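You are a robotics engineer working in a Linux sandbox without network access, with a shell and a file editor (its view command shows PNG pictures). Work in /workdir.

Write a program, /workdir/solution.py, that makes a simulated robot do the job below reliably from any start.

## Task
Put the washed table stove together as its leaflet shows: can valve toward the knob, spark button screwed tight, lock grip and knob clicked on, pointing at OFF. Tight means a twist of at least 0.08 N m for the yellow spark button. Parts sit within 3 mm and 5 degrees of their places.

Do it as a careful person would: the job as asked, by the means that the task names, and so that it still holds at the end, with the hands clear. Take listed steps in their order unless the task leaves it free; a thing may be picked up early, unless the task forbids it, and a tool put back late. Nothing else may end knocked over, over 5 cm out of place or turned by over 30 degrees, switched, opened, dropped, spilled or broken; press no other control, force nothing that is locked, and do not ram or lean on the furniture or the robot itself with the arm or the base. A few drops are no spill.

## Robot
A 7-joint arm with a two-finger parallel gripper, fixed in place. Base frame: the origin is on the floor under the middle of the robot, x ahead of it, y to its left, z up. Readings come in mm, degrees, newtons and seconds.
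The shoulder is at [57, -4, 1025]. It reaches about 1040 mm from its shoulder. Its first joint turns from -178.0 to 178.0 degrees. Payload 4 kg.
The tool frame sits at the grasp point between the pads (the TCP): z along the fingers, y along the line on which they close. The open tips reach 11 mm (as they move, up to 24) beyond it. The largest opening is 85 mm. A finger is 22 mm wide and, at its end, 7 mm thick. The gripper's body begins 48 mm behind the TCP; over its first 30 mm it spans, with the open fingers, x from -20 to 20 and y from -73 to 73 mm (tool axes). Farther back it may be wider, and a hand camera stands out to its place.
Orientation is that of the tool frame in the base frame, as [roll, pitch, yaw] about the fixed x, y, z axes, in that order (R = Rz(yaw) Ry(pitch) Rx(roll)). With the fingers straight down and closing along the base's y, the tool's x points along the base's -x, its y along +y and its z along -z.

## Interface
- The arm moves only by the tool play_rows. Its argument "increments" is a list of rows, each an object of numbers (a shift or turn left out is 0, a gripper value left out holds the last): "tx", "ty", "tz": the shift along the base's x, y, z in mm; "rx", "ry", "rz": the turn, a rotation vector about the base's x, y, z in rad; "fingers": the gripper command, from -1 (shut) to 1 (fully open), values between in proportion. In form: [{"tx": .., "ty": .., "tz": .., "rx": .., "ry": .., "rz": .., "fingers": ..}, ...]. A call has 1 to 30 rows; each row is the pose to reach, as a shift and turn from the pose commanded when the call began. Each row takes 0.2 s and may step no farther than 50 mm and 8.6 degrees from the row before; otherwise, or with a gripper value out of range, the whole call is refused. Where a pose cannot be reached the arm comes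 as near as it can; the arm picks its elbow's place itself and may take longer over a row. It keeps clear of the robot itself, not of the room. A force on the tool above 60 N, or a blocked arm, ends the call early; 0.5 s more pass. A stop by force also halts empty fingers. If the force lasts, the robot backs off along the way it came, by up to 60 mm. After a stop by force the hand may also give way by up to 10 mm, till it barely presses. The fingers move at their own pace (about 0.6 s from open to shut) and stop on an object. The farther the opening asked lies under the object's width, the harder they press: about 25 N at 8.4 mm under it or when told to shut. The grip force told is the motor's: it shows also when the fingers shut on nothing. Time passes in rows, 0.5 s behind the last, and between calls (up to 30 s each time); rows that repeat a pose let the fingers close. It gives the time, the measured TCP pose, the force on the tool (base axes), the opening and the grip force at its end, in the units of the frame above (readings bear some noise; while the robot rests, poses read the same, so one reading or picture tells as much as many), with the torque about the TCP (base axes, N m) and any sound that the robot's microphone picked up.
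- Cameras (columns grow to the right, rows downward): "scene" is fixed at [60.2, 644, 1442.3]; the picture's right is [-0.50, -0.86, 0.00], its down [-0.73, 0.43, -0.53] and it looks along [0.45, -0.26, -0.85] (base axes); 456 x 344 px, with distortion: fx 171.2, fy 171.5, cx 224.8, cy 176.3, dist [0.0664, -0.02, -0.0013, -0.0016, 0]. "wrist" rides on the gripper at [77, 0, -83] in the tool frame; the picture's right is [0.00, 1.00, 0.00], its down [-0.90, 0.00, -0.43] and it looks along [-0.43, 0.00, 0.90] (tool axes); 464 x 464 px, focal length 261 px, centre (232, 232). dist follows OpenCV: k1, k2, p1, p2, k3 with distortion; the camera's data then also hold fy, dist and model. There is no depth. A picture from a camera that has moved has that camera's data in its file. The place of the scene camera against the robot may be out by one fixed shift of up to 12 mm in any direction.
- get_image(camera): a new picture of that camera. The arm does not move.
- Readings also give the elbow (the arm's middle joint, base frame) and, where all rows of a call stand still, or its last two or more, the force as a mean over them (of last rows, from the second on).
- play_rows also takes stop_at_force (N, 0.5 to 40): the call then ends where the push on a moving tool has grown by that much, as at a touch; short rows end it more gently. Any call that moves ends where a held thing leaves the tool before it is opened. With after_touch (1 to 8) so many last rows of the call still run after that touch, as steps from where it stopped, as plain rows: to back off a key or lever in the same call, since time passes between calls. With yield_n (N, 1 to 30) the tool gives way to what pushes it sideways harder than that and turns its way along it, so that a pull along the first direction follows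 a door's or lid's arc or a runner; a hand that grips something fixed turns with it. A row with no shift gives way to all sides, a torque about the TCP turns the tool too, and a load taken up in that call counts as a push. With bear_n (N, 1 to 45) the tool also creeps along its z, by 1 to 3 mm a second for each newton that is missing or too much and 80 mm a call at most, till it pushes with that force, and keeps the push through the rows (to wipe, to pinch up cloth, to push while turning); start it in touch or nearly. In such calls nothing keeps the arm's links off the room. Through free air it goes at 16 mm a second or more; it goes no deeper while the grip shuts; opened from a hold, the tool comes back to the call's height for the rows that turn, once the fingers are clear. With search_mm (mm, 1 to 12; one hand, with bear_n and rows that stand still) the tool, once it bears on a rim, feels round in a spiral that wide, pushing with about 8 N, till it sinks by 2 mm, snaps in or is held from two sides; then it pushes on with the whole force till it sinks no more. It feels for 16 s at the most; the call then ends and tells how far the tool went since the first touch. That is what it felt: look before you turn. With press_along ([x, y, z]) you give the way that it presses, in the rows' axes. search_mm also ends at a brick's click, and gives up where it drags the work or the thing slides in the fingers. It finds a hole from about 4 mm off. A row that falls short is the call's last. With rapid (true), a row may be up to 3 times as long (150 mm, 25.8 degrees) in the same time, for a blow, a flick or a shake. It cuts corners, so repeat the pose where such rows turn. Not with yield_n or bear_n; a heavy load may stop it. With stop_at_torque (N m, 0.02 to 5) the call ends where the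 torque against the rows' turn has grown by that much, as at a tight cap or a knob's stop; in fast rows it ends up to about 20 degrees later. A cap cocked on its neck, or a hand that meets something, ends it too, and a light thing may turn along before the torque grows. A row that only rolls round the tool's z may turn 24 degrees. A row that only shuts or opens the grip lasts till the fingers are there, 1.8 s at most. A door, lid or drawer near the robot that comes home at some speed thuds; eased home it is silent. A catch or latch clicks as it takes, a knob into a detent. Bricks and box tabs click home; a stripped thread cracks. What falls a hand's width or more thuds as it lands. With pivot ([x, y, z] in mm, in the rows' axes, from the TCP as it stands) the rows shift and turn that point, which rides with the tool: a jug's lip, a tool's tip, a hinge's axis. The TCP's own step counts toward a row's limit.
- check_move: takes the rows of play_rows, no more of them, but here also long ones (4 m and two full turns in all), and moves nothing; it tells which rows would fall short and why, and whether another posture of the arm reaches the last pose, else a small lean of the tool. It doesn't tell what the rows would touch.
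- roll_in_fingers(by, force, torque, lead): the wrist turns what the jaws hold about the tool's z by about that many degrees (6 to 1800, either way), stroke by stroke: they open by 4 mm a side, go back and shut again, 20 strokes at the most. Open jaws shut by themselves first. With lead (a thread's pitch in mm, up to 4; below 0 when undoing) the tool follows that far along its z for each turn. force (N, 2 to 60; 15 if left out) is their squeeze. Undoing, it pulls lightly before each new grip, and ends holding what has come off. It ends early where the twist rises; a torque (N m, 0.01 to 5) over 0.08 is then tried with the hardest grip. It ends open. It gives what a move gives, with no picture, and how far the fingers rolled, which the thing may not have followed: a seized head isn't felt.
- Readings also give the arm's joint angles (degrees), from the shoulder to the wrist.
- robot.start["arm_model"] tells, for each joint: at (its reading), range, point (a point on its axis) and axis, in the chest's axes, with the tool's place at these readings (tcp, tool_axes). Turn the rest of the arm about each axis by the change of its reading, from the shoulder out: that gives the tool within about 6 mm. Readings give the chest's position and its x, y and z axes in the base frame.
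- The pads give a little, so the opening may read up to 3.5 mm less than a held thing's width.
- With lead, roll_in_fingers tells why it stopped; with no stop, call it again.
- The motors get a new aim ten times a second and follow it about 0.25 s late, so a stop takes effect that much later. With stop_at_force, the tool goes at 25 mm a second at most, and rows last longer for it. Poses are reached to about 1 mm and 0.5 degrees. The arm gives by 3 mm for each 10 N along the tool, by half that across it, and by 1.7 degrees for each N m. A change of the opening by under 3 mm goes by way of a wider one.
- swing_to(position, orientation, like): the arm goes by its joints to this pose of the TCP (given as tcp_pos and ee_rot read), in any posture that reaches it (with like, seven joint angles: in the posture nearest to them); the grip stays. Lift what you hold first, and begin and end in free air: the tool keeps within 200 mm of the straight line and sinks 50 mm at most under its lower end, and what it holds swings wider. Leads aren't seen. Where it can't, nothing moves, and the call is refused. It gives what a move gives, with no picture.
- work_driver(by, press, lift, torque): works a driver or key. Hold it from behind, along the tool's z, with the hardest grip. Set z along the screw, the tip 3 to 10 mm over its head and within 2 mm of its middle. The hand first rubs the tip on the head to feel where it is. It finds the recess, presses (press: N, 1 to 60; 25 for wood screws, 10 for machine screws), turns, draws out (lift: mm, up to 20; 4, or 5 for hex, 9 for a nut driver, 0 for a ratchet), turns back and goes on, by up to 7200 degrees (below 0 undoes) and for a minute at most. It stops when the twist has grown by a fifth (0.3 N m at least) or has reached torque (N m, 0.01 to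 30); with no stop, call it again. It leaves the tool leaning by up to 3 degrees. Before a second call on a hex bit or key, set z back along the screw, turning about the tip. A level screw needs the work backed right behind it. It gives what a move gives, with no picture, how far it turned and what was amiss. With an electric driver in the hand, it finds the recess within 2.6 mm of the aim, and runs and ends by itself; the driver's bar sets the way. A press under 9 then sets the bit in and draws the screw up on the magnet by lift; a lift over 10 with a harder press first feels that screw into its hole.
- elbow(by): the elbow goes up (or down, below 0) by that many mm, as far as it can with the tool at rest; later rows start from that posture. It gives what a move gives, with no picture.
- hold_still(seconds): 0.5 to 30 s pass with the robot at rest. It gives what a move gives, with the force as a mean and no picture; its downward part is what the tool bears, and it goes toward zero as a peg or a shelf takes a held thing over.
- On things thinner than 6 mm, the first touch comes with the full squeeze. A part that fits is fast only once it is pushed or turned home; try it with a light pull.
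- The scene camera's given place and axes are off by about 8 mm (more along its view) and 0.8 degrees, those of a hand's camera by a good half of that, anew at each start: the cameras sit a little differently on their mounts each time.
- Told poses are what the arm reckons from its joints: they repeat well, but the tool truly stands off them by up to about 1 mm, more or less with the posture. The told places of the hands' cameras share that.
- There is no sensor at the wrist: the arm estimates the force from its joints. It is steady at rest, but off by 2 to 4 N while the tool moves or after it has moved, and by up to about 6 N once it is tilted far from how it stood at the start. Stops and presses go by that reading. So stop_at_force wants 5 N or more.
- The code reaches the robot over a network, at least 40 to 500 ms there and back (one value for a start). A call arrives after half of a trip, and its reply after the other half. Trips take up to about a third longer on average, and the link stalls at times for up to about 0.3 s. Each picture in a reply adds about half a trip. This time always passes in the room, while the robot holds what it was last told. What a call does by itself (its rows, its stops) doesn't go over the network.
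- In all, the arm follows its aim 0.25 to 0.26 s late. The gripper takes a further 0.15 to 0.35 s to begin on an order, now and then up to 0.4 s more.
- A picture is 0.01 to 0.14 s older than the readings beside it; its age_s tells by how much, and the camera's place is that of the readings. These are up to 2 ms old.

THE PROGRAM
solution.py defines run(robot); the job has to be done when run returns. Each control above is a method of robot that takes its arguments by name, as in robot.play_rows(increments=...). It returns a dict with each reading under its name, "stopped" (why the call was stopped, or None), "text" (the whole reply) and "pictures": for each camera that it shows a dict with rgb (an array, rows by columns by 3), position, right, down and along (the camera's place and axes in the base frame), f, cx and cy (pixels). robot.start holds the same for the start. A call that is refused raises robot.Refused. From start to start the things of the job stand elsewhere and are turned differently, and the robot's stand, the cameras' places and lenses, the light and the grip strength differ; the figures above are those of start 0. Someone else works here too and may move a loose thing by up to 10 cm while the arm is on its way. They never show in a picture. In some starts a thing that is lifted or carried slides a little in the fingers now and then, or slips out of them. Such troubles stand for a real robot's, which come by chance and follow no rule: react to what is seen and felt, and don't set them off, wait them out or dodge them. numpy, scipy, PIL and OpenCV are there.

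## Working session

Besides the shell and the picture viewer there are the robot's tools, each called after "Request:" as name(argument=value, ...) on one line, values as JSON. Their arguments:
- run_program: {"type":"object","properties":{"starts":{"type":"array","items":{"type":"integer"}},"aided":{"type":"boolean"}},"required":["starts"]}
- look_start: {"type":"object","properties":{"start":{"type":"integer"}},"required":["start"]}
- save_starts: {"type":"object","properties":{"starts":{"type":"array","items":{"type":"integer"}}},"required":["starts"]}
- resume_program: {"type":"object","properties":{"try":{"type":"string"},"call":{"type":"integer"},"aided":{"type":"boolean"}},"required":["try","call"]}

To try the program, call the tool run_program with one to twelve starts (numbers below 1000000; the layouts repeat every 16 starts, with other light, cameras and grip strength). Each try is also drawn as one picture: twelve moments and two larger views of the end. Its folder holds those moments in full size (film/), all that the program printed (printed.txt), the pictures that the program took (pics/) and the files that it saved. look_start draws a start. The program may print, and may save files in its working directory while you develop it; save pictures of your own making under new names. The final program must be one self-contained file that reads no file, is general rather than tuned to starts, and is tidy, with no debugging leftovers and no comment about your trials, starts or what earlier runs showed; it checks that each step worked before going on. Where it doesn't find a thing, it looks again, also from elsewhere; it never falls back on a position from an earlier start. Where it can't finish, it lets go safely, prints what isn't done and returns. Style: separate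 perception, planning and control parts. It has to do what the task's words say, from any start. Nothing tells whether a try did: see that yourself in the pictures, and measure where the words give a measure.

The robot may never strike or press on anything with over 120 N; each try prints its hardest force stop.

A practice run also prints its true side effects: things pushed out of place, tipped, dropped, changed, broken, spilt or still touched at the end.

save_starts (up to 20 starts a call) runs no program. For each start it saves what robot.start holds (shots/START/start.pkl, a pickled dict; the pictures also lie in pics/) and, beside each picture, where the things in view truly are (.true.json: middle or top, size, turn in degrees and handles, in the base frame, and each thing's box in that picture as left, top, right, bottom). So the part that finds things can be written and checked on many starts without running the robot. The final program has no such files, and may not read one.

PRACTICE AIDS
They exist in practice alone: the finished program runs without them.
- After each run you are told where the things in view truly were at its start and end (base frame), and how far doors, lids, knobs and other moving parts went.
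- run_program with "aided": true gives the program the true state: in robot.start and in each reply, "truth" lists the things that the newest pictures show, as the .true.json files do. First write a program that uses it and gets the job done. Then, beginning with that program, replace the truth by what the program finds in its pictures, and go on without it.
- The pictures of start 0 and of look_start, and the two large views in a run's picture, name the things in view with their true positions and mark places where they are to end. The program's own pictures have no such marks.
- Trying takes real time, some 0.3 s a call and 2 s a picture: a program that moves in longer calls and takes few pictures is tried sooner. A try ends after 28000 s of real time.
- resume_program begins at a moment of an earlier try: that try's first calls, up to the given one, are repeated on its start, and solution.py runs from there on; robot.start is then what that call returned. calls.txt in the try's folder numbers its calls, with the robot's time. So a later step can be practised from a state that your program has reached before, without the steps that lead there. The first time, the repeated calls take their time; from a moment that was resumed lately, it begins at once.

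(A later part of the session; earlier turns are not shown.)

```bash
cd /workdir && ls -la . src tmp runs && cat ex2.py
```

```text
.:
total 80
drwxr-xr-x  8 agent agent  4096 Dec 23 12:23 .
drwxr-xr-x 22 root  root   4096 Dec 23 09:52 ..
-rw-r--r--  1 agent agent  2450 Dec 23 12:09 ex1.py
-rw-r--r--  1 agent agent  1645 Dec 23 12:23 ex2.py
-rw-r--r--  1 agent agent  3005 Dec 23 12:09 explib.py
-rw-r--r--  1 agent agent  1600 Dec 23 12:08 kin.py
drwxr-xr-x  2 agent agent  4096 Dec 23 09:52 pics
drwxr-xr-x  6 agent agent  4096 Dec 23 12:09 runs
drwxr-xr-x 18 agent agent  4096 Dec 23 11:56 shots
-rw-r--r--  1 agent agent 26249 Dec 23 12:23 solution.py
drwxr-xr-x  2 agent agent  4096 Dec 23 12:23 src
drwxr-xr-x  3 agent agent  4096 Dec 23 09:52 start0
drwxr-xr-x  2 agent agent  4096 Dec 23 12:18 tmp

runs:
total 24
drwxr-xr-x 6 agent agent 4096 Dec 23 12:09 .
drwxr-xr-x 8 agent agent 4096 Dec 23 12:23 ..
drwxr-xr-x 4 agent agent 4096 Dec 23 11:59 002_start8
drwxr-xr-x 4 agent agent 4096 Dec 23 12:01 003_start8
drwxr-xr-x 4 agent agent 4096 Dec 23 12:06 004_start8
drwxr-xr-x 4 agent agent 4096 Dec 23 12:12 005_start0

src:
total 44
drwxr-xr-x 2 agent agent 4096 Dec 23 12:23 .
drwxr-xr-x 8 agent agent 4096 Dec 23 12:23 ..
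-rw-r--r-- 1 agent agent 1874 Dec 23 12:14 a_geo.py
-rw-r--r-- 1 agent agent 9528 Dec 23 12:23 b_shape.py
-rw-r--r-- 1 agent agent 6809 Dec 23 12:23 c_see.py
-rw-r--r-- 1 agent agent 4253 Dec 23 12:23 e_arm.py
-rw-r--r-- 1 agent agent 2140 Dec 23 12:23 g_hand.py

tmp:
total 13020
drwxr-xr-x 2 agent agent    4096 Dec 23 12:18 .
drwxr-xr-x 8 agent agent    4096 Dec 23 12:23 ..
-rw-r--r-- 1 agent agent    3912 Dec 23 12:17 c_see.bak
-rw-r--r-- 1 agent agent    4764 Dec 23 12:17 dev.py
-rw-r--r-- 1 agent agent    4297 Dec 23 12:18 fit_parts.py
-rw-r--r-- 1 agent agent    1943 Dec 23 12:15 fit_stove.py
-rw-r--r-- 1 agent agent     550 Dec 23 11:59 geo.py
-rw-r--r-- 1 agent agent    1054 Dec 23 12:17 r1.py
-rw-r--r-- 1 agent agent 2219322 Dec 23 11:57 s0.png
-rw-r--r-- 1 agent agent    2063 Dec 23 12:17 s2.bak
-rw-r--r-- 1 agent agent 2113725 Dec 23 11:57 sc0.png
-rw-r--r-- 1 agent agent 2123017 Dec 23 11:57 sc1.png
-rw-r--r-- 1 agent agent     831 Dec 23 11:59 show.py
-rw-r--r-- 1 agent agent    2046 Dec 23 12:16 stove.pkl
-rw-r--r-- 1 agent agent    2063 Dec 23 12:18 stove2.pkl
-rw-r--r-- 1 agent agent     859 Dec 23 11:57 tab.py
-rw-r--r-- 1 agent agent     214 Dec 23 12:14 tri.py
-rw-r--r-- 1 agent agent 2286809 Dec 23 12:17 v.png
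-rw-r--r-- 1 agent agent 2557987 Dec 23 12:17 v0.png
-rw-r--r-- 1 agent agent 1950147 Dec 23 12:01 v2.png
import pickle
def run(robot):
    hand=Hand(robot); arm=Arm(robot.start); shots=[]
    c=[t for t in robot.start['truth'] if 'case' in t['name']][0]; stove=flat(*c['centre'][:2],740,c['yaw'])
    p=robot.start['pictures']['wrist']; mount=inverse(hand.pose)@View(p,hand.pose,85).told
    def shot(tag):
        L=robot.get_image(camera='wrist'); pic=dict(L['pictures']['wrist'],tag=tag,truth=L['truth'])
        for k in ('tcp_pos','ee_rot','width','joint angles'): pic[k]=hand.reading[k]
        shots.append(pic)
    def aim(target,dist,lean,roll):
        b=arm.bearing(target)
        R=turn(z=b)@turn(y=-lean)@turn(z=180+roll)@DOWN; cam=R@mount
        return shift(*(target-dist*cam[:3,2]-cam[:3,3]))@R
    first=True
    def go(T):
        nonlocal first
        if first: hand.swing(T,arm.joints(T)); first=False
        else: hand.play(arch(arm,hand.pose,T,0)+[T])
        print(np.round(arm.joints(T)),np.round(hand.reading['joint angles']),round(arm.strain(T),2),np.round(hand.pose[:3,3]-T[:3,3],1),np.round(rotation_vector(hand.pose@inverse(T)),1),hand.reading['stopped'],hand.reading['t'])
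    for x,y in [(-50,-20),(-320,-20),(-320,-210),(-50,-210),(220,-210),(470,-210),(470,-20),(220,-20)]:
        tg=carry(stove,[x,y,0]); T=min((aim(tg,370,l,0) for l in (25,20,15,10,5,0,30,35)),key=lambda T:round(arm.strain(T),1))
        go(T); shot('survey')
    for roll,tg,d in ((100,(20,-20,60),210),(0,(60,-40,60),200),(-100,(-20,-20,60),210)):
        tg=carry(stove,tg); T=min((aim(tg,d,l,roll) for l in (0,5,10,15,20,25)),key=lambda T:round(arm.strain(T),1))
        go(T); shot('calib')
    pickle.dump(shots,open('shots.pkl','wb'))
```

```bash
cd /workdir && cat src/a_geo.py src/b_shape.py
```

```text
import itertools

import cv2
import numpy as np
from scipy import ndimage
from scipy.spatial import ConvexHull
from scipy.spatial.transform import Rotation


# ======================================================================================
# Geometry. A pose is a 4 x 4 matrix; lengths are in mm and angles in degrees.
# ======================================================================================

def shift(x=0.0, y=0.0, z=0.0):
    pose = np.eye(4)
    pose[:3, 3] = x, y, z
    return pose


def turn(x=0.0, y=0.0, z=0.0):
    """The turn with this rotation vector."""
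    pose = np.eye(4)
    pose[:3, :3] = cv2.Rodrigues(np.radians([float(x), float(y), float(z)]))[0]
    return pose


def twist(six):
    return shift(*six[:3]) @ turn(*six[3:])


def flat(x, y, z, yaw=0.0):
    return shift(x, y, z) @ turn(z=yaw)


def inverse(pose):
    back = np.eye(4)
    back[:3, :3] = pose[:3, :3].T
    back[:3, 3] = -pose[:3, :3].T @ pose[:3, 3]
    return back


def carry(pose, points):
    return np.asarray(points, float) @ pose[:3, :3].T + pose[:3, 3]


def rotation_vector(pose):
    return Rotation.from_matrix(pose[:3, :3]).as_rotvec(degrees=True)


def yaw_of(pose):
    return np.degrees(np.arctan2(pose[1, 0], pose[0, 0]))


def tilt_of(pose):
    return np.degrees(np.arccos(np.clip(pose[2, 2], -1, 1)))


def wrap(angle, period=360.0):
    return (angle + period / 2) % period - period / 2


def gap(a, b):
    return np.linalg.norm(a[:3, 3] - b[:3, 3])


def unit(vectors):
    return vectors / np.maximum(np.linalg.norm(vectors, axis=-1, keepdims=True), 1e-9)


def circle(radius, z, count):
    angle = np.arange(count) * 2 * np.pi / count
    return np.c_[radius * np.cos(angle), radius * np.sin(angle), np.full(count, z)]


def rectangle(x0, x1, y0, y1, z):
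    return np.array([[x0, y0, z], [x1, y0, z], [x1, y1, z], [x0, y1, z]], float)


# ======================================================================================
# Models of the hand, the stove and its parts. Each part stands on z = 0 of its own frame.
# ======================================================================================

class Shape:
    """A rigid thing: convex solids, the edges that a picture shows, and round walls with an outline."""

    def __init__(self, spacing=3.0):
        self.spacing = spacing
        self.points, self.tangents = np.zeros((0, 3)), np.zeros((0, 3))
        self.planes, self.first_plane = np.zeros((0, 4)), []
        self.corners, self.barrels = [], []

    def solid(self, corners):
        corners = np.asarray(corners, float)
        self.first_plane.append(len(self.planes))
        self.planes = np.r_[self.planes, np.unique(ConvexHull(corners).equations.round(5), axis=0)]
        self.corners.append(corners)
        return self

    def line(self, a, b):
        a, b = np.asarray(a, float), np.asarray(b, float)
        count = self.count(np.linalg.norm(b - a))
        along = (np.arange(count) + 1.0) / (count + 1)
        self.points = np.r_[self.points, a + along[:, None] * (b - a)]
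        self.tangents = np.r_[self.tangents, np.tile(unit(b - a), (count, 1))]
        return self

    def count(self, length):
        return max(1, int(length / self.spacing))

    def loop(self, corners):
        for a, b in zip(corners, np.roll(corners, -1, axis=0)):
            self.line(a, b)
        return self

    def hoop(self, radius, z, at=(0, 0)):
        round_ = circle(1.0, 0.0, max(12, self.count(2 * np.pi * radius)))
        self.points = np.r_[self.points, round_ * radius + [*at, z]]
        self.tangents = np.r_[self.tangents, np.cross([0, 0, 1], round_)]
        return self

    def prism(self, lower, upper):
        self.solid(np.r_[lower, upper]).loop(lower).loop(upper)
        for a, b in zip(lower, upper):
            self.line(a, b)
        return self

    def box(self, x0, x1, y0, y1, z0, z1, edges=True):
        lower, upper = rectangle(x0, x1, y0, y1, z0), rectangle(x0, x1, y0, y1, z1)
        return self.prism(lower, upper) if edges else self.solid(np.r_[lower, upper])

    def extrusion(self, outline, y0, y1):
        """The solid between two planes across y, with a convex outline given as (x, z)."""
        return self.solid([[x, y, z] for x, z in outline for y in (y0, y1)])

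    def profile(self, outline, y0, y1):
        """The edges of such a solid."""
        for y in (y0, y1):
            self.loop(np.array([[x, y, z] for x, z in outline], float))
        for x, z in outline:
            self.line((x, y0, z), (x, y1, z))
        return self

    def walls(self, outer, inner, height):
        """The solid between two loops of corners, from their level upward."""
        for k in range(len(outer)):
            foot = np.array([outer[k - 1], outer[k], inner[k], inner[k - 1]])
            self.solid(np.r_[foot, foot + [0, 0, height]])
        return self

    def rim(self, outer, inner, height):
        self.walls(outer, inner, height)
        return self.loop(outer + [0, 0, height]).loop(inner + [0, 0, height])

    def cylinder(self, radius, z0, z1, bore=0.0, at=(0, 0), top_radius=None):
        top_radius, middle = top_radius or radius, np.array([*at, 0.0])
        if bore:
            self.walls(circle(radius, z0, 12) + middle, circle(bore * 1.035, z0, 12) + middle, z1 - z0)
            self.hoop(bore, z1, at)
        else:
            self.solid(np.r_[circle(radius, z0, 16), circle(top_radius, z1, 16)] + middle)
        self.barrels.append((middle, radius, z0, top_radius, z1, self.count(1.5 * (z1 - z0))))
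        return self.hoop(radius, z0, at).hoop(top_radius, z1, at)

    def edges_from(self, eye):
        """Points and directions of the edges and outlines, as seen from a place in the shape's frame."""
        points, tangents = [self.points], [self.tangents]
        for middle, r0, z0, r1, z1, count in self.barrels:
            away = (eye - middle)[:2]
            distance = np.linalg.norm(away)
            radius = r0 + (r1 - r0) * (eye[2] - z0) / (z1 - z0)
            if distance <= abs(radius) * 1.2:
                continue
            for side in (-1, 1):
                angle = np.arctan2(away[1], away[0]) + side * np.arccos(radius / distance)
                out = np.array([np.cos(angle), np.sin(angle), 0.0])
                a, b = middle + r0 * out + [0, 0, z0], middle + r1 * out + [0, 0, z1]
                points.append(a + ((np.arange(count) + 1.0) / (count + 1))[:, None] * (b - a))
                tangents.append(np.tile(unit(b - a), (count, 1)))
        return np.concatenate(points), np.concatenate(tangents)

    def hides(self, eye, points, grown=-0.4, beyond=False):
        """Whether the shape, grown by so much, lies on the way from the eye to each point (or beyond it)."""
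        height = (self.planes[:, :3] @ eye + self.planes[:, 3] - grown).astype(np.float32)[:, None]
        slope = self.planes[:, :3].astype(np.float32) @ (points - eye).T.astype(np.float32)
        slope[slope == 0] = 1e-9
        crossing = -height / slope
        enter = np.maximum.reduceat(np.where(slope < 0, crossing, 0), self.first_plane)
        leave = np.minimum.reduceat(np.where(slope > 0, crossing, 9 if beyond else 1), self.first_plane)
        return (enter < leave).any(axis=0)

    def distance(self, points):
        """About how far each point lies outside the shape; below zero inside."""
        heights = self.planes[:, :3] @ points.T + self.planes[:, 3:]
        return np.maximum.reduceat(heights, self.first_plane).min(axis=0)


def tip_reach(opening):
    """How far the finger tips reach beyond the TCP."""
    return np.sqrt(57.5 ** 2 - (opening / 2 - 5.5) ** 2) - 33.0


def hand_shape(opening):
    hand, half, tip = Shape(), opening / 2, tip_reach(opening)
    for side in (-1, 1):
        def slab(width, outline):
            hand.solid([[x, side * y, z] for x in (-width, width) for y, z in outline])
        slab(11, [(half, tip), (half + 7, tip), (half + 8, tip - 38), (half, tip - 38)])
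        slab(12, [(half + 7, tip - 13), (half + 14, tip - 22), (half + 31, tip - 48), (half + 31, tip - 58),
                  (half + 2, tip - 46)])
        slab(19, [(half + 14, tip - 40), (half + 3, tip - 38), (half + 1, tip - 46), (8, -80), (half + 31, tip - 60)])
    return hand.box(-37, 37, -42, 42, -140, -62, edges=False)


BURNER_AT, BAY_AT = (-52.6, 12.7), (92.5, 31.6)
TUBE_AT, KNOB_AT, LOCK_AT = (62.0, -74.1), (120.1, -72.0), (2.0, -93.1)
DECK, BAY_FLOOR, PAN_FLOOR = 58.0, 9.5, 3.5


def case_shape():
    case = Shape(spacing=5.0)
    case.box(-145, 45.7, -105, 105, 6, DECK, edges=False).box(45.7, 145, -105, -36.2, 6, DECK, edges=False)
    case.box(139.3, 145, -37, 105, 6, DECK, edges=False).box(45, 145, 99.5, 105, 6, DECK, edges=False)
    case.box(45, 145, -37, 105, 6, BAY_FLOOR, edges=False).loop(rectangle(45.7, 139.3, -36.2, 99.5, BAY_FLOOR))
    case.line((-145, -105, DECK), (145, -105, DECK)).loop(rectangle(-145, 145, -105, 105, 6))
    case.line((-145, -105, DECK), (-145, -80, DECK)).line((145, -105, DECK), (145, -42, DECK))
    for x, y, _ in rectangle(-145, 145, -105, 105, 0):
        case.line((x, y, 6), (x, y, DECK))
    case.rim(rectangle(-145, 40.1, -79.6, 105, DECK), rectangle(-140.4, 35.1, -75.2, 100.3, DECK), 6)
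    case.rim(rectangle(40.1, 145, -42, 105, DECK), rectangle(42.8, 142.1, -39.2, 102.3, DECK), 6)
    case.spacing = 2.5
    case.cylinder(20, DECK, 73.8, 10.4, BURNER_AT).cylinder(10.5, DECK, 67.8, 7.9, TUBE_AT)
    return case.cylinder(2.9, DECK, 70, at=KNOB_AT).cylinder(2.9, DECK, 70, at=LOCK_AT)


def pan_shape():
    pan = Shape(spacing=4.0)
    outer = rectangle(-85.8, 85.8, -85.8, 85.8, 0)
    pan.rim(outer, rectangle(-83.4, 83.4, -83.4, 83.4, 0), 17.8).loop(outer)
    for k in range(4):
        quarter, slot = turn(z=90 * k), turn(z=45 + 90 * k)
        pan.solid(carry(quarter, np.r_[rectangle(-85, 22, 22, 85, 0), rectangle(-85, 22, 22, 85, PAN_FLOOR)]))
        pan.rim(carry(slot, rectangle(58.2, 99.4, -9.4, 9.4, PAN_FLOOR)),
                carry(slot, rectangle(60.5, 97.1, -7.1, 7.1, PAN_FLOOR)), 11.5)
    return pan.cylinder(39.5, PAN_FLOOR, 9.1, 37.4).hoop(22.1, PAN_FLOOR)


def support_shape():
    support = Shape(spacing=2.0)
    support.extrusion([(-5, 0), (29, 0), (29, 40), (23, 48), (-5, 48)], -6, 6)
    support.extrusion([(-29, 38), (-5, 34), (-5, 48), (-29, 48)], -6, 6)
    return support.profile([(-4.7, 0), (28.8, 0), (28.8, 40), (23.2, 47.7), (-28.7, 47.7), (-28.7, 38.1), (-4.7, 34)],
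                           -5.7, 5.7)


def cradle_shape():
    cradle = Shape().box(-45, 45, -66, 66, 0, 2, edges=False).loop(rectangle(-45.3, 45.3, -66.3, 66.3, 2))
    for side, (y0, y1) in itertools.product((-1, 1), ((-38, -26), (26, 38))):
        wedge = [(side * 15.6, 2), (side * 39.9, 2), (side * 39.9, 27.3), (side * 15.6, 6)]
        cradle.extrusion(wedge, y0, y1).profile(wedge, y0, y1)
    return cradle


def can_shape():
    can = Shape().cylinder(32.6, 0, 98.4).hoop(32.6, 21.8).cylinder(16.5, 117.6, 123.6).cylinder(2.8, 123.6, 129.5)
    return can.solid(np.r_[circle(32.5, 98, 16), circle(31.5, 107, 16), circle(25, 115, 16), circle(16, 118, 16)])


def chamfered_shape(radius, shoulder, top_radius, height):
    return Shape(spacing=1.5).cylinder(radius, 0, shoulder).cylinder(radius, shoulder, height, top_radius=top_radius)


CASE = case_shape()
STAND = Shape().box(-30, 30, -30, 30, 0, 5).cylinder(16, 5, 20, 11)
```

```bash
cd /workdir && cat src/c_see.py src/e_arm.py src/g_hand.py
```

```text
# ======================================================================================
# Perception
# ======================================================================================

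class View:
    """One picture of the hand's camera, with the pose and the opening of the hand that took it."""

    def __init__(self, picture, tool, opening):
        self.colour = np.asarray(picture["rgb"], np.float32)
        self.told = np.eye(4)
        self.told[:3] = np.c_[picture["right"], picture["down"], picture["along"], picture["position"]]
        self.told[:3, :3] = Rotation.from_matrix(self.told[:3, :3]).as_matrix()
        self.focal, self.centre = picture["f"], np.array([picture["cx"], picture["cy"]]) - 0.5
        self.tool, self.hand = tool, hand_shape(opening)

    def pixels(self, points):
        """Where points, given in the camera's frame, show."""
        return points[..., :2] / np.maximum(points[..., 2:], 1.0) * self.focal + self.centre

    def inside(self, pixels, border=3):
        size = np.array(self.colour.shape[1::-1])
        return ((pixels > border) & (pixels < size - 1 - border)).all(axis=-1)


def sample(image, pixels):
    pixels = pixels.astype(np.float32)
    return cv2.remap(image, pixels[..., 0], pixels[..., 1], cv2.INTER_LINEAR, borderMode=cv2.BORDER_REPLICATE)


class Trace:
    """The visible edges of a shape laid over a picture, with the picture's contrast across each of them."""
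    STEP = 0.5

    def __init__(self, view, camera, shape, pose, hiders, reach):
        self.view, self.reach = view, reach
        seen = inverse(camera) @ pose
        eye = inverse(seen)[:3, 3]
        points, tangents = shape.edges_from(eye)
        ahead = carry(seen, points)
        pixels = view.pixels(ahead)
        along = view.pixels(carry(seen, points + tangents)) - pixels
        keep = view.inside(pixels) & (ahead[:, 2] > 30)
        keep &= np.linalg.norm(along, axis=1) * ahead[:, 2] > 0.25 * view.focal
        keep[keep] = ~shape.hides(eye, points[keep])
        for other, place, grown in [(view.hand, view.tool, 2.5)] + [(s, p, 1.0) for s, p in hiders]:
            back = inverse(place)
            keep[keep] = ~other.hides(carry(back, camera[:3, 3]), carry(back @ pose, points[keep]), grown)
        self.keep, self.points, self.pixels = keep, points[keep], pixels[keep]
        along = unit(along[keep])
        self.normals = np.c_[-along[:, 1], along[:, 0]]
        self.steps = np.arange(-reach, reach + 0.1, self.STEP)
        self.contrast = self.slope = np.zeros((len(self.points), len(self.steps)), np.float32)
        if len(self.points):
            self.measure(along)

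    def measure(self, along):
        wide = np.arange(-self.reach - 0.5, self.reach + 0.6, self.STEP)
        line = self.pixels[:, None] + wide[None, :, None] * self.normals[:, None]
        colour = sum(sample(self.view.colour, line + k * along[:, None]) for k in (-1.5, -0.5, 0.5, 1.5)) / 4
        self.contrast = np.linalg.norm(colour[:, 2:] - colour[:, :-2], axis=2) / np.sqrt(3)
        self.slope = np.linalg.norm(colour[:, 2:] ** 2 - colour[:, :-2] ** 2, axis=2)

    def offsets(self, seen, points=None):
        """How far each edge point moves across its edge if the shape is seen at another pose."""
        pixels = self.view.pixels(carry(seen, self.points if points is None else points))
        return ((pixels - self.pixels) * self.normals).sum(axis=1)

    def best_shift(self):
        """The offsets of the edge points under the shift in the picture that lays them best on its edges."""
        span = np.arange(1 - self.reach, self.reach - 0.9, self.STEP)
        shifts = np.stack(np.meshgrid(span, span), axis=-1).reshape(-1, 2)
        shifts = shifts[np.linalg.norm(shifts, axis=1) <= self.reach - 1]
        offsets = self.normals @ shifts.T
        columns = np.rint((offsets + self.reach) / self.STEP).astype(int)
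        score = np.take_along_axis(self.contrast / (self.contrast + 12), columns, axis=1).sum(axis=0)
        return offsets[:, np.argmax(score * (1 - 0.1 * (shifts ** 2).sum(axis=1) / self.reach ** 2))]

    def peaks(self, expected, blur):
        """For each edge point the likeliest edge of the picture near its expected offset, and a weight."""
        c, rows = self.contrast, np.arange(len(self.contrast))
        peak = (c[:, 1:-1] >= c[:, :-2]) & (c[:, 1:-1] > c[:, 2:])
        strength = peak * c[:, 1:-1] ** 2 / (c[:, 1:-1] ** 2 + 6.0 ** 2)
        best = np.argmax(strength * np.exp(-0.5 * ((self.steps[1:-1] - expected[:, None]) / blur) ** 2), axis=1)
        left, middle, right = (self.slope[rows, best + k] for k in range(3))
        fine = np.clip(0.5 * (right - left) / np.maximum(2 * middle - left - right, 1e-3), -1.0, 1.0)
        return self.steps[best + 1] + fine * self.STEP, strength[rows, best]


def fit_edges(sights, place, spread, reach):
    """Finds the numbers, each with its expected spread, that lay shapes on the edges in pictures.

    sights lists (view, shape, hiders); place(numbers) gives (camera, pose of the shape) for each of them;
    reach is how many pixels the first guess may be off. Returns the numbers, their covariance and, for
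    each sight, how many edge points are in view and how many of them lie on an edge.
    """
    spread = np.asarray(spread, float)
    numbers, free = np.zeros(len(spread)), np.flatnonzero(spread)
    for blur in (None, 1.5, 0.8):
        traces = [Trace(view, camera, shape, pose, hiders, 3.5 if blur else reach + 2)
                  for (view, shape, hiders), (camera, pose) in zip(sights, place(numbers))]
        slopes = np.array([np.concatenate([trace.offsets(inverse(camera) @ pose) for trace, (camera, pose)
                                           in zip(traces, place(numbers + 0.01 * step))]) / 0.01
                           for step in np.eye(len(spread))[free]]).T
        cuts = np.cumsum([len(trace.points) for trace in traces])[:-1]
        expected = np.zeros(len(slopes)) if blur else np.concatenate([trace.best_shift() for trace in traces])
        width = blur or 2.0
        for _ in range(5):
            found = [trace.peaks(part, width) for trace, part in zip(traces, np.split(expected, cuts))]
            offsets, strength = (np.concatenate(column) for column in zip(*found))
            weight = strength / (1 + ((offsets - expected) / (0.7 * width)) ** 2) ** 2
            covariance = np.linalg.inv(slopes.T @ (slopes * weight[:, None]) + np.diag(spread[free] ** -2))
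            step = covariance @ (slopes.T @ (weight * offsets) - numbers[free] / spread[free] ** 2)
            expected = slopes @ step
        numbers[free] += step
    on_edge = np.split(strength * (np.abs(offsets - expected) < 0.8), cuts)
    return numbers, covariance, np.array([(len(part), part.sum()) for part in on_edge])


# ======================================================================================
# Planning
# ======================================================================================

DOWN = turn(y=180)


class Arm:
    """The arm's kinematics with its elbow upright."""

    def __init__(self, start):
        model = start["arm_model"]
        points = np.array(model["point"]) @ np.array(start["chest axes"]) + start["chest position"]
        tcp = np.array(model["tcp"]) @ np.array(start["chest axes"]) + start["chest position"]
        self.shoulder = np.r_[points[0, :2], points[1, 2]]
        self.upper, self.fore = np.linalg.norm(points[3] - points[1]), np.linalg.norm(points[5] - points[3])
        self.hand = np.linalg.norm(tcp - points[5])
        self.longest, self.shortest = self.upper + self.fore - 7, 262.0

    def wrist(self, tool):
        return tool[:3, 3] - self.hand * tool[:3, 2] - self.shoulder

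    def joints(self, tool):
        wrist = self.wrist(tool)
        cosine = (wrist @ wrist - self.upper ** 2 - self.fore ** 2) / (2 * self.upper * self.fore)
        elbow = np.arccos(np.clip(cosine, -1, 1))
        lift = np.arctan2(np.hypot(*wrist[:2]), wrist[2]) - np.arctan2(self.fore * np.sin(elbow),
                                                                       self.upper + self.fore * np.cos(elbow))
        base, lift, elbow = np.degrees([np.arctan2(wrist[1], wrist[0]), lift, elbow])
        rest = turn(y=-lift - elbow) @ turn(z=-base) @ tool @ turn(z=180)
        fifth, seventh = -np.degrees(np.arctan2([rest[1, 2], rest[2, 1]], [rest[0, 2], -rest[2, 0]]))
        return np.array([base, lift, 0.0, elbow, fifth, tilt_of(rest), seventh])

    @staticmethod
    def orientation(joints):
        return (turn(z=joints[0]) @ turn(y=joints[1] + joints[3]) @ turn(z=-joints[4]) @ turn(y=joints[5])
                @ turn(z=180 - joints[6]))

    def strain(self, tool):
        """How near to its limits the arm is in this pose: 0 at ease, infinite out of reach."""
        length = np.linalg.norm(self.wrist(tool))
        if not self.shortest - 0.5 <= length <= self.longest + 0.5:
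            return np.inf
        joints = self.joints(tool)
        room = np.array([(self.longest - length) / 35, (length - self.shortest) / 30, (125 - abs(joints[4])) / 40,
                         (joints[5] - 14) / 18, (113 - joints[5]) / 10, (168 - abs(joints[6])) / 30])
        return np.inf if room.min() < -0.03 else float((np.maximum(1 - room, 0) ** 2).sum())

    def within_reach(self, tool):
        """The pose, moved level toward or away from the shoulder as far as the arm's length demands."""
        wrist = self.wrist(tool)
        length = np.clip(np.linalg.norm(wrist), self.shortest + 2, self.longest - 2)
        level = np.sqrt(max(length ** 2 - wrist[2] ** 2, 1.0))
        return shift(*(unit(wrist[:2]) * level - wrist[:2])) @ tool

    def bearing(self, point):
        return np.degrees(np.arctan2(*(point[:2] - self.shoulder[:2])[::-1]))


def between(a, b, step=40.0, turn_step=7.5):
    """Poses on the straight way from a to b, without a."""
    way, rotation = b[:3, 3] - a[:3, 3], rotation_vector(b @ inverse(a))
    count = max(1, int(np.ceil(max(np.linalg.norm(way) / step, np.linalg.norm(rotation) / turn_step))))
    upright = shift(*-a[:3, 3]) @ a
    return [shift(*(a[:3, 3] + way * k)) @ turn(*(rotation * k)) @ upright for k in np.arange(1, count + 1) / count]


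def arch(arm, start, goal, height):
    """A way up to a height, across with the wrist turning the way that its joints allow, and down."""
    first, last = (arm.within_reach(shift(z=max(height - end[2, 3], 0)) @ end) for end in (start, goal))
    joints = arm.joints(first), arm.joints(last)
    count = int(max(gap(first, last) / 38, np.abs(joints[1] - joints[0]).max() / 7)) + 1
    across = [arm.within_reach(shift(*(first[:3, 3] * (1 - k) + last[:3, 3] * k))
                               @ arm.orientation(joints[0] * (1 - k) + joints[1] * k))
              for k in np.arange(1, count) / count]
    corners = [start] + [first] * int(gap(start, first) > 2) + across + [last] * int(gap(last, goal) > 2) + [goal]
    return [pose for a, b in zip(corners, corners[1:]) for pose in between(a, b, 42.0, 8.2)]


# ======================================================================================
# Control
# ======================================================================================

class Hand:
    """Moves the tool through poses and keeps the newest readings."""

    def __init__(self, robot):
        self.robot, self.reading, self.sounds = robot, robot.start, []

    @property
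    def pose(self):
        pose = shift(*self.reading["tcp_pos"])
        pose[:3, :3] = Rotation.from_euler("xyz", self.reading["ee_rot"], degrees=True).as_matrix()
        return pose

    @property
    def opening(self):
        return self.reading["width"]

    @property
    def force(self):
        return np.array(self.reading["wrist_force"], float)

    def note(self, reply):
        self.reading = reply
        return reply["stopped"]

    def play(self, poses, opening=None, **options):
        """Plays the poses as rows; returns why the robot stopped, or None."""
        origin = self.pose
        for first in range(0, len(poses), 30):
            rows = []
            for pose in poses[first:first + 30]:
                change = np.r_[pose[:3, 3] - origin[:3, 3], np.radians(rotation_vector(pose @ inverse(origin)))]
                rows.append(dict(zip(("tx", "ty", "tz", "rx", "ry", "rz"), change.tolist())))
                if opening is not None:
                    rows[-1]["fingers"] = float(np.clip(opening / 42.5 - 1, -1, 1))
            stopped = self.note(self.robot.play_rows(increments=rows, **options))
            origin = poses[first + len(rows) - 1]
            if stopped or (first + 30 < len(poses) and gap(self.pose, origin) > 8):
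                return stopped or "short"
        return None

    def swing(self, goal, joints):
        angles = Rotation.from_matrix(goal[:3, :3]).as_euler("xyz", degrees=True)
        return self.note(self.robot.swing_to(position=goal[:3, 3].tolist(), orientation=angles.tolist(),
                                             like=joints.tolist()))

    def view(self):
        return View(self.robot.get_image(camera="wrist")["pictures"]["wrist"], self.pose, self.opening)
```

Request:
run_program(starts=[0,1], aided=true)

```text
start 0: the program ran to its end; ended at 39 s after 22 calls; force stops 0; side effects: none; picture: runs/006_start0/film.png
truly, at the start (base frame, mm): red stove case middle [446.0, 595.0, 777.0], turned -48.0 degrees; steel drip pan middle [260.0, 789.0, 749.0], turned -39.0 degrees; grey burner head middle [73.0, 751.0, 757.0], turned 56.0 degrees; brass burner cap middle [216.0, 549.0, 748.0], turned -147.0 degrees; black wind ring middle [161.0, 624.0, 753.0], turned -45.0 degrees; pot support middle [115.0, 555.0, 764.0], turned 137.0 degrees; pot support middle [412.0, 385.0, 764.0], turned 33.0 degrees; pot support middle [262.0, 479.0, 764.0], turned -30.0 degrees; pot support middle [398.0, 287.0, 764.0], turned -142.0 degrees; grey can cradle middle [625.0, 462.0, 754.0], turned -49.0 degrees; orange gas can middle [475.0, 329.0, 805.0], turned -149.0 degrees; black can cover middle [774.0, 379.0, 762.0], turned 92.0 degrees; green battery middle [301.0, 382.0, 765.0], turned 35.0 degrees; gas knob middle [438.0, 211.0, 749.0], turned 173.0 degrees; blue lock grip middle [611.0, 258.0, 752.0], turned -21.0 degrees; yellow spark button middle [536.0, 402.0, 753.0], turned -59.0 degrees
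truly, at the end (base frame, mm): red stove case middle [446.0, 595.0, 777.0], turned -48.0 degrees; steel drip pan middle [260.0, 789.0, 749.0], turned -39.0 degrees; grey burner head middle [73.0, 751.0, 757.0], turned 56.0 degrees; brass burner cap middle [216.0, 549.0, 748.0], turned -147.0 degrees; black wind ring middle [161.0, 624.0, 753.0], turned -45.0 degrees; pot support middle [115.0, 555.0, 764.0], turned 137.0 degrees; pot support middle [412.0, 385.0, 764.0], turned 33.0 degrees; pot support middle [262.0, 479.0, 764.0], turned -30.0 degrees; pot support middle [398.0, 287.0, 764.0], turned -142.0 degrees; grey can cradle middle [625.0, 462.0, 754.0], turned -49.0 degrees; orange gas can middle [475.0, 329.0, 805.0], turned -149.0 degrees; black can cover middle [774.0, 379.0, 762.0], turned 92.0 degrees; green battery middle [301.0, 382.0, 765.0], turned 35.0 degrees; gas knob middle [438.0, 211.0, 749.0], turned 173.0 degrees; yellow spark button middle [536.0, 402.0, 753.0], turned -59.0 degrees; stove leaflet middle [648.0, 726.0, 873.0], turned -48.0 degrees
[61. 35.  0. 71.  0. 49. -0.] [60. 35. -2. 71.  1. 49. -1.] 0.0 [0.5 0.3 0.4] [-0.1  0.   0. ] None 7.8
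[79. 48.  0. 49.  0. 53. -0.] [77. 48. -5. 49.  5. 53. -3.] 0.0 [-0.7 -0.5 -0.7] [ 0.   0.3 -0.1] None 10.6
[89. 33.  0. 74.  0. 48. -0.] [85. 33. -7. 74.  6. 48. -4.] 0.0 [ 0.  -0.2  0.6] [ 0.2 -0.1 -0. ] None 12.9
[ 68.  13.   0. 106.   0.  36.  -0.] [ 66.  13.  -2. 106.   1.  36.  -0.] 0.0 [ 0.3  0.1 -0.1] [ 0.1 -0.1  0.1] None 15.5
[ 38.   6.   0. 115.   0.  34.  -0.] [ 46.   6.  10. 115.  -3.  35.   3.] 0.0 [-0.1 -0.2 -0.3] [0.1 0.2 0.2] None 18.2
[ 11.  16.   0. 102.   0.  37.  -0.] [ 29.  16.  24. 103. -12.  38.  10.] 0.0 [ 0.1 -0.1  0.4] [-0.4 -0.1 -0.1] None 20.8
[19. 38.  0. 66.  0. 51. -0.] [ 28.  38.  18.  67. -15.  52.  10.] 0.0 [-0.   0.5 -0.6] [-0. -0. -0.] None 23.2
[39. 30.  0. 80.  0. 45. -0.] [ 47.  30.  14.  80. -11.  46.   8.] 0.0 [-0.   0.1  0.7] [ 0.   0.1 -0. ] None 25.8
[57. 53.  0. 48.  0. 74. 99.] [ 52.  54. -13.  48.  11.  74.  94.] 0.0 [-0.1  0.1 -0.8] [ 0.2 -0.  -0. ] None 30.0
[53. 58.  0. 40. -0. 82. -0.] [54. 57.  6. 41. -5. 82.  2.] 0.0 [-0.2 -0.2  0.2] [ 0.1  0.  -0.2] None 34.2
[ 58.  55.   0.  43.  -0.  76. -99.] [ 66.  56.  24.  44. -20.  78. -90.] 0.0 [-0.   0.5  0.6] [-0.1 -0.   0.2] None 38.5

start 1: the program ran to its end; ended at 44 s after 22 calls; force stops 0; side effects: none; picture: runs/006_start1/film.png
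truly, at the start (base frame, mm): red stove case middle [320.0, 587.0, 777.0], turned -44.0 degrees; steel drip pan middle [102.0, 811.0, 749.0], turned -44.0 degrees; grey burner head middle [-46.0, 756.0, 757.0], turned -1.0 degrees; brass burner cap middle [98.0, 509.0, 748.0], turned 43.0 degrees; black wind ring middle [2.0, 607.0, 753.0], turned -48.0 degrees; pot support middle [-136.0, 647.0, 764.0], turned -33.0 degrees; pot support middle [370.0, 286.0, 764.0], turned 84.0 degrees; pot support middle [319.0, 352.0, 764.0], turned -83.0 degrees; pot support middle [197.0, 416.0, 764.0], turned 116.0 degrees; grey can cradle middle [566.0, 463.0, 754.0], turned 137.0 degrees; orange gas can middle [483.0, 317.0, 805.0], turned -44.0 degrees; black can cover middle [673.0, 304.0, 762.0], turned -40.0 degrees; green battery middle [488.0, 167.0, 765.0], turned -118.0 degrees; gas knob middle [325.0, 229.0, 749.0], turned 122.0 degrees; blue lock grip middle [414.0, 141.0, 752.0], turned 173.0 degrees; yellow spark button middle [428.0, 260.0, 753.0], turned 178.0 degrees
truly, at the end (base frame, mm): red stove case middle [320.0, 587.0, 777.0], turned -44.0 degrees; steel drip pan middle [102.0, 811.0, 749.0], turned -44.0 degrees; grey burner head middle [-46.0, 756.0, 757.0], turned -1.0 degrees; brass burner cap middle [98.0, 509.0, 748.0], turned 43.0 degrees; black wind ring middle [2.0, 607.0, 753.0], turned -48.0 degrees; pot support middle [-136.0, 647.0, 764.0], turned -33.0 degrees; pot support middle [370.0, 286.0, 764.0], turned 84.0 degrees; pot support middle [319.0, 352.0, 764.0], turned -83.0 degrees; pot support middle [197.0, 416.0, 764.0], turned 116.0 degrees; grey can cradle middle [566.0, 463.0, 754.0], turned 137.0 degrees; orange gas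 can middle [483.0, 317.0, 805.0], turned -44.0 degrees; black can cover middle [673.0, 304.0, 762.0], turned -40.0 degrees; green battery middle [488.0, 167.0, 765.0], turned -118.0 degrees; gas knob middle [325.0, 229.0, 749.0], turned 122.0 degrees; blue lock grip middle [414.0, 141.0, 752.0], turned 173.0 degrees; yellow spark button middle [428.0, 260.0, 753.0], turned 178.0 degrees
[71. 27.  0. 86. -0. 43.  0.] [71. 27.  0. 86. -1. 43.  1.] 0.0 [-0.3  0.  -0.6] [0.1 0.1 0.1] None 5.9
[89. 49.  0. 44. -0. 62.  0.] [88. 49. -4. 43.  4. 62. -1.] 0.0 [-0.1 -0.2  1. ] [-0.2 -0.3  0. ] None 9.1
[100.  30.   0.  80.  -0.  45.   0.] [95. 30. -8. 80.  6. 46. -4.] 0.0 [ 0.3 -0.  -0.1] [-0.1 -0.  -0.2] None 12.3
[ 80.   6.   0. 115.  -0.  34.   0.] [ 77.   6.  -4. 115.   0.  34.   0.] 0.0 [-0.2 -0.8 -0. ] [0.1 0.2 0.1] None 15.7
[ 46.  -5.   0. 126.  -0.  34.   0.] [ 64.  -6.  16. 127.   4.  34.  -4.] 0.0 [-0.2  0.2  0.3] [ 0.1 -0.  -0.1] None 19.0
[ 13.   4.   0. 116.  -0.  34.   0.] [ 45.   4.  34. 117.  -6.  34.   7.] 0.0 [ 0.6  0.2 -0.5] [-0.   0.2 -0.1] None 22.3
[23. 26.  0. 87. -0. 42.  0.] [ 41.  27.  28.  88. -20.  44.  16.] 0.0 [-0.1  1.2 -0.4] [-0.1 -0.3 -0. ] None 25.1
[46. 19.  0. 97. -0. 39.  0.] [ 62.  19.  22.  98. -14.  40.  12.] 0.0 [-0.5 -0.9  0.6] [0.1 0.1 0.1] None 28.3
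[66. 48.  0. 58.  0. 73. 99.] [62. 49. -9. 58.  7. 74. 95.] 0.0 [ 0.5  0.6 -0.6] [-0.1  0.   0.2] None 33.3
[62. 46.  0. 65.  0. 69.  0.] [ 70.  46.  16.  66. -13.  70.   8.] 0.0 [-0.2 -0.4 -0.4] [ 0.   0.2 -0.3] None 38.1
[ 67.  50.   0.  54.  -0.  76. -99.] [ 81.  53.  36.  55. -29.  80. -83.] 0.0 [-0.1  0.   0.5] [-0.   0.1  0.2] None 43.1
```

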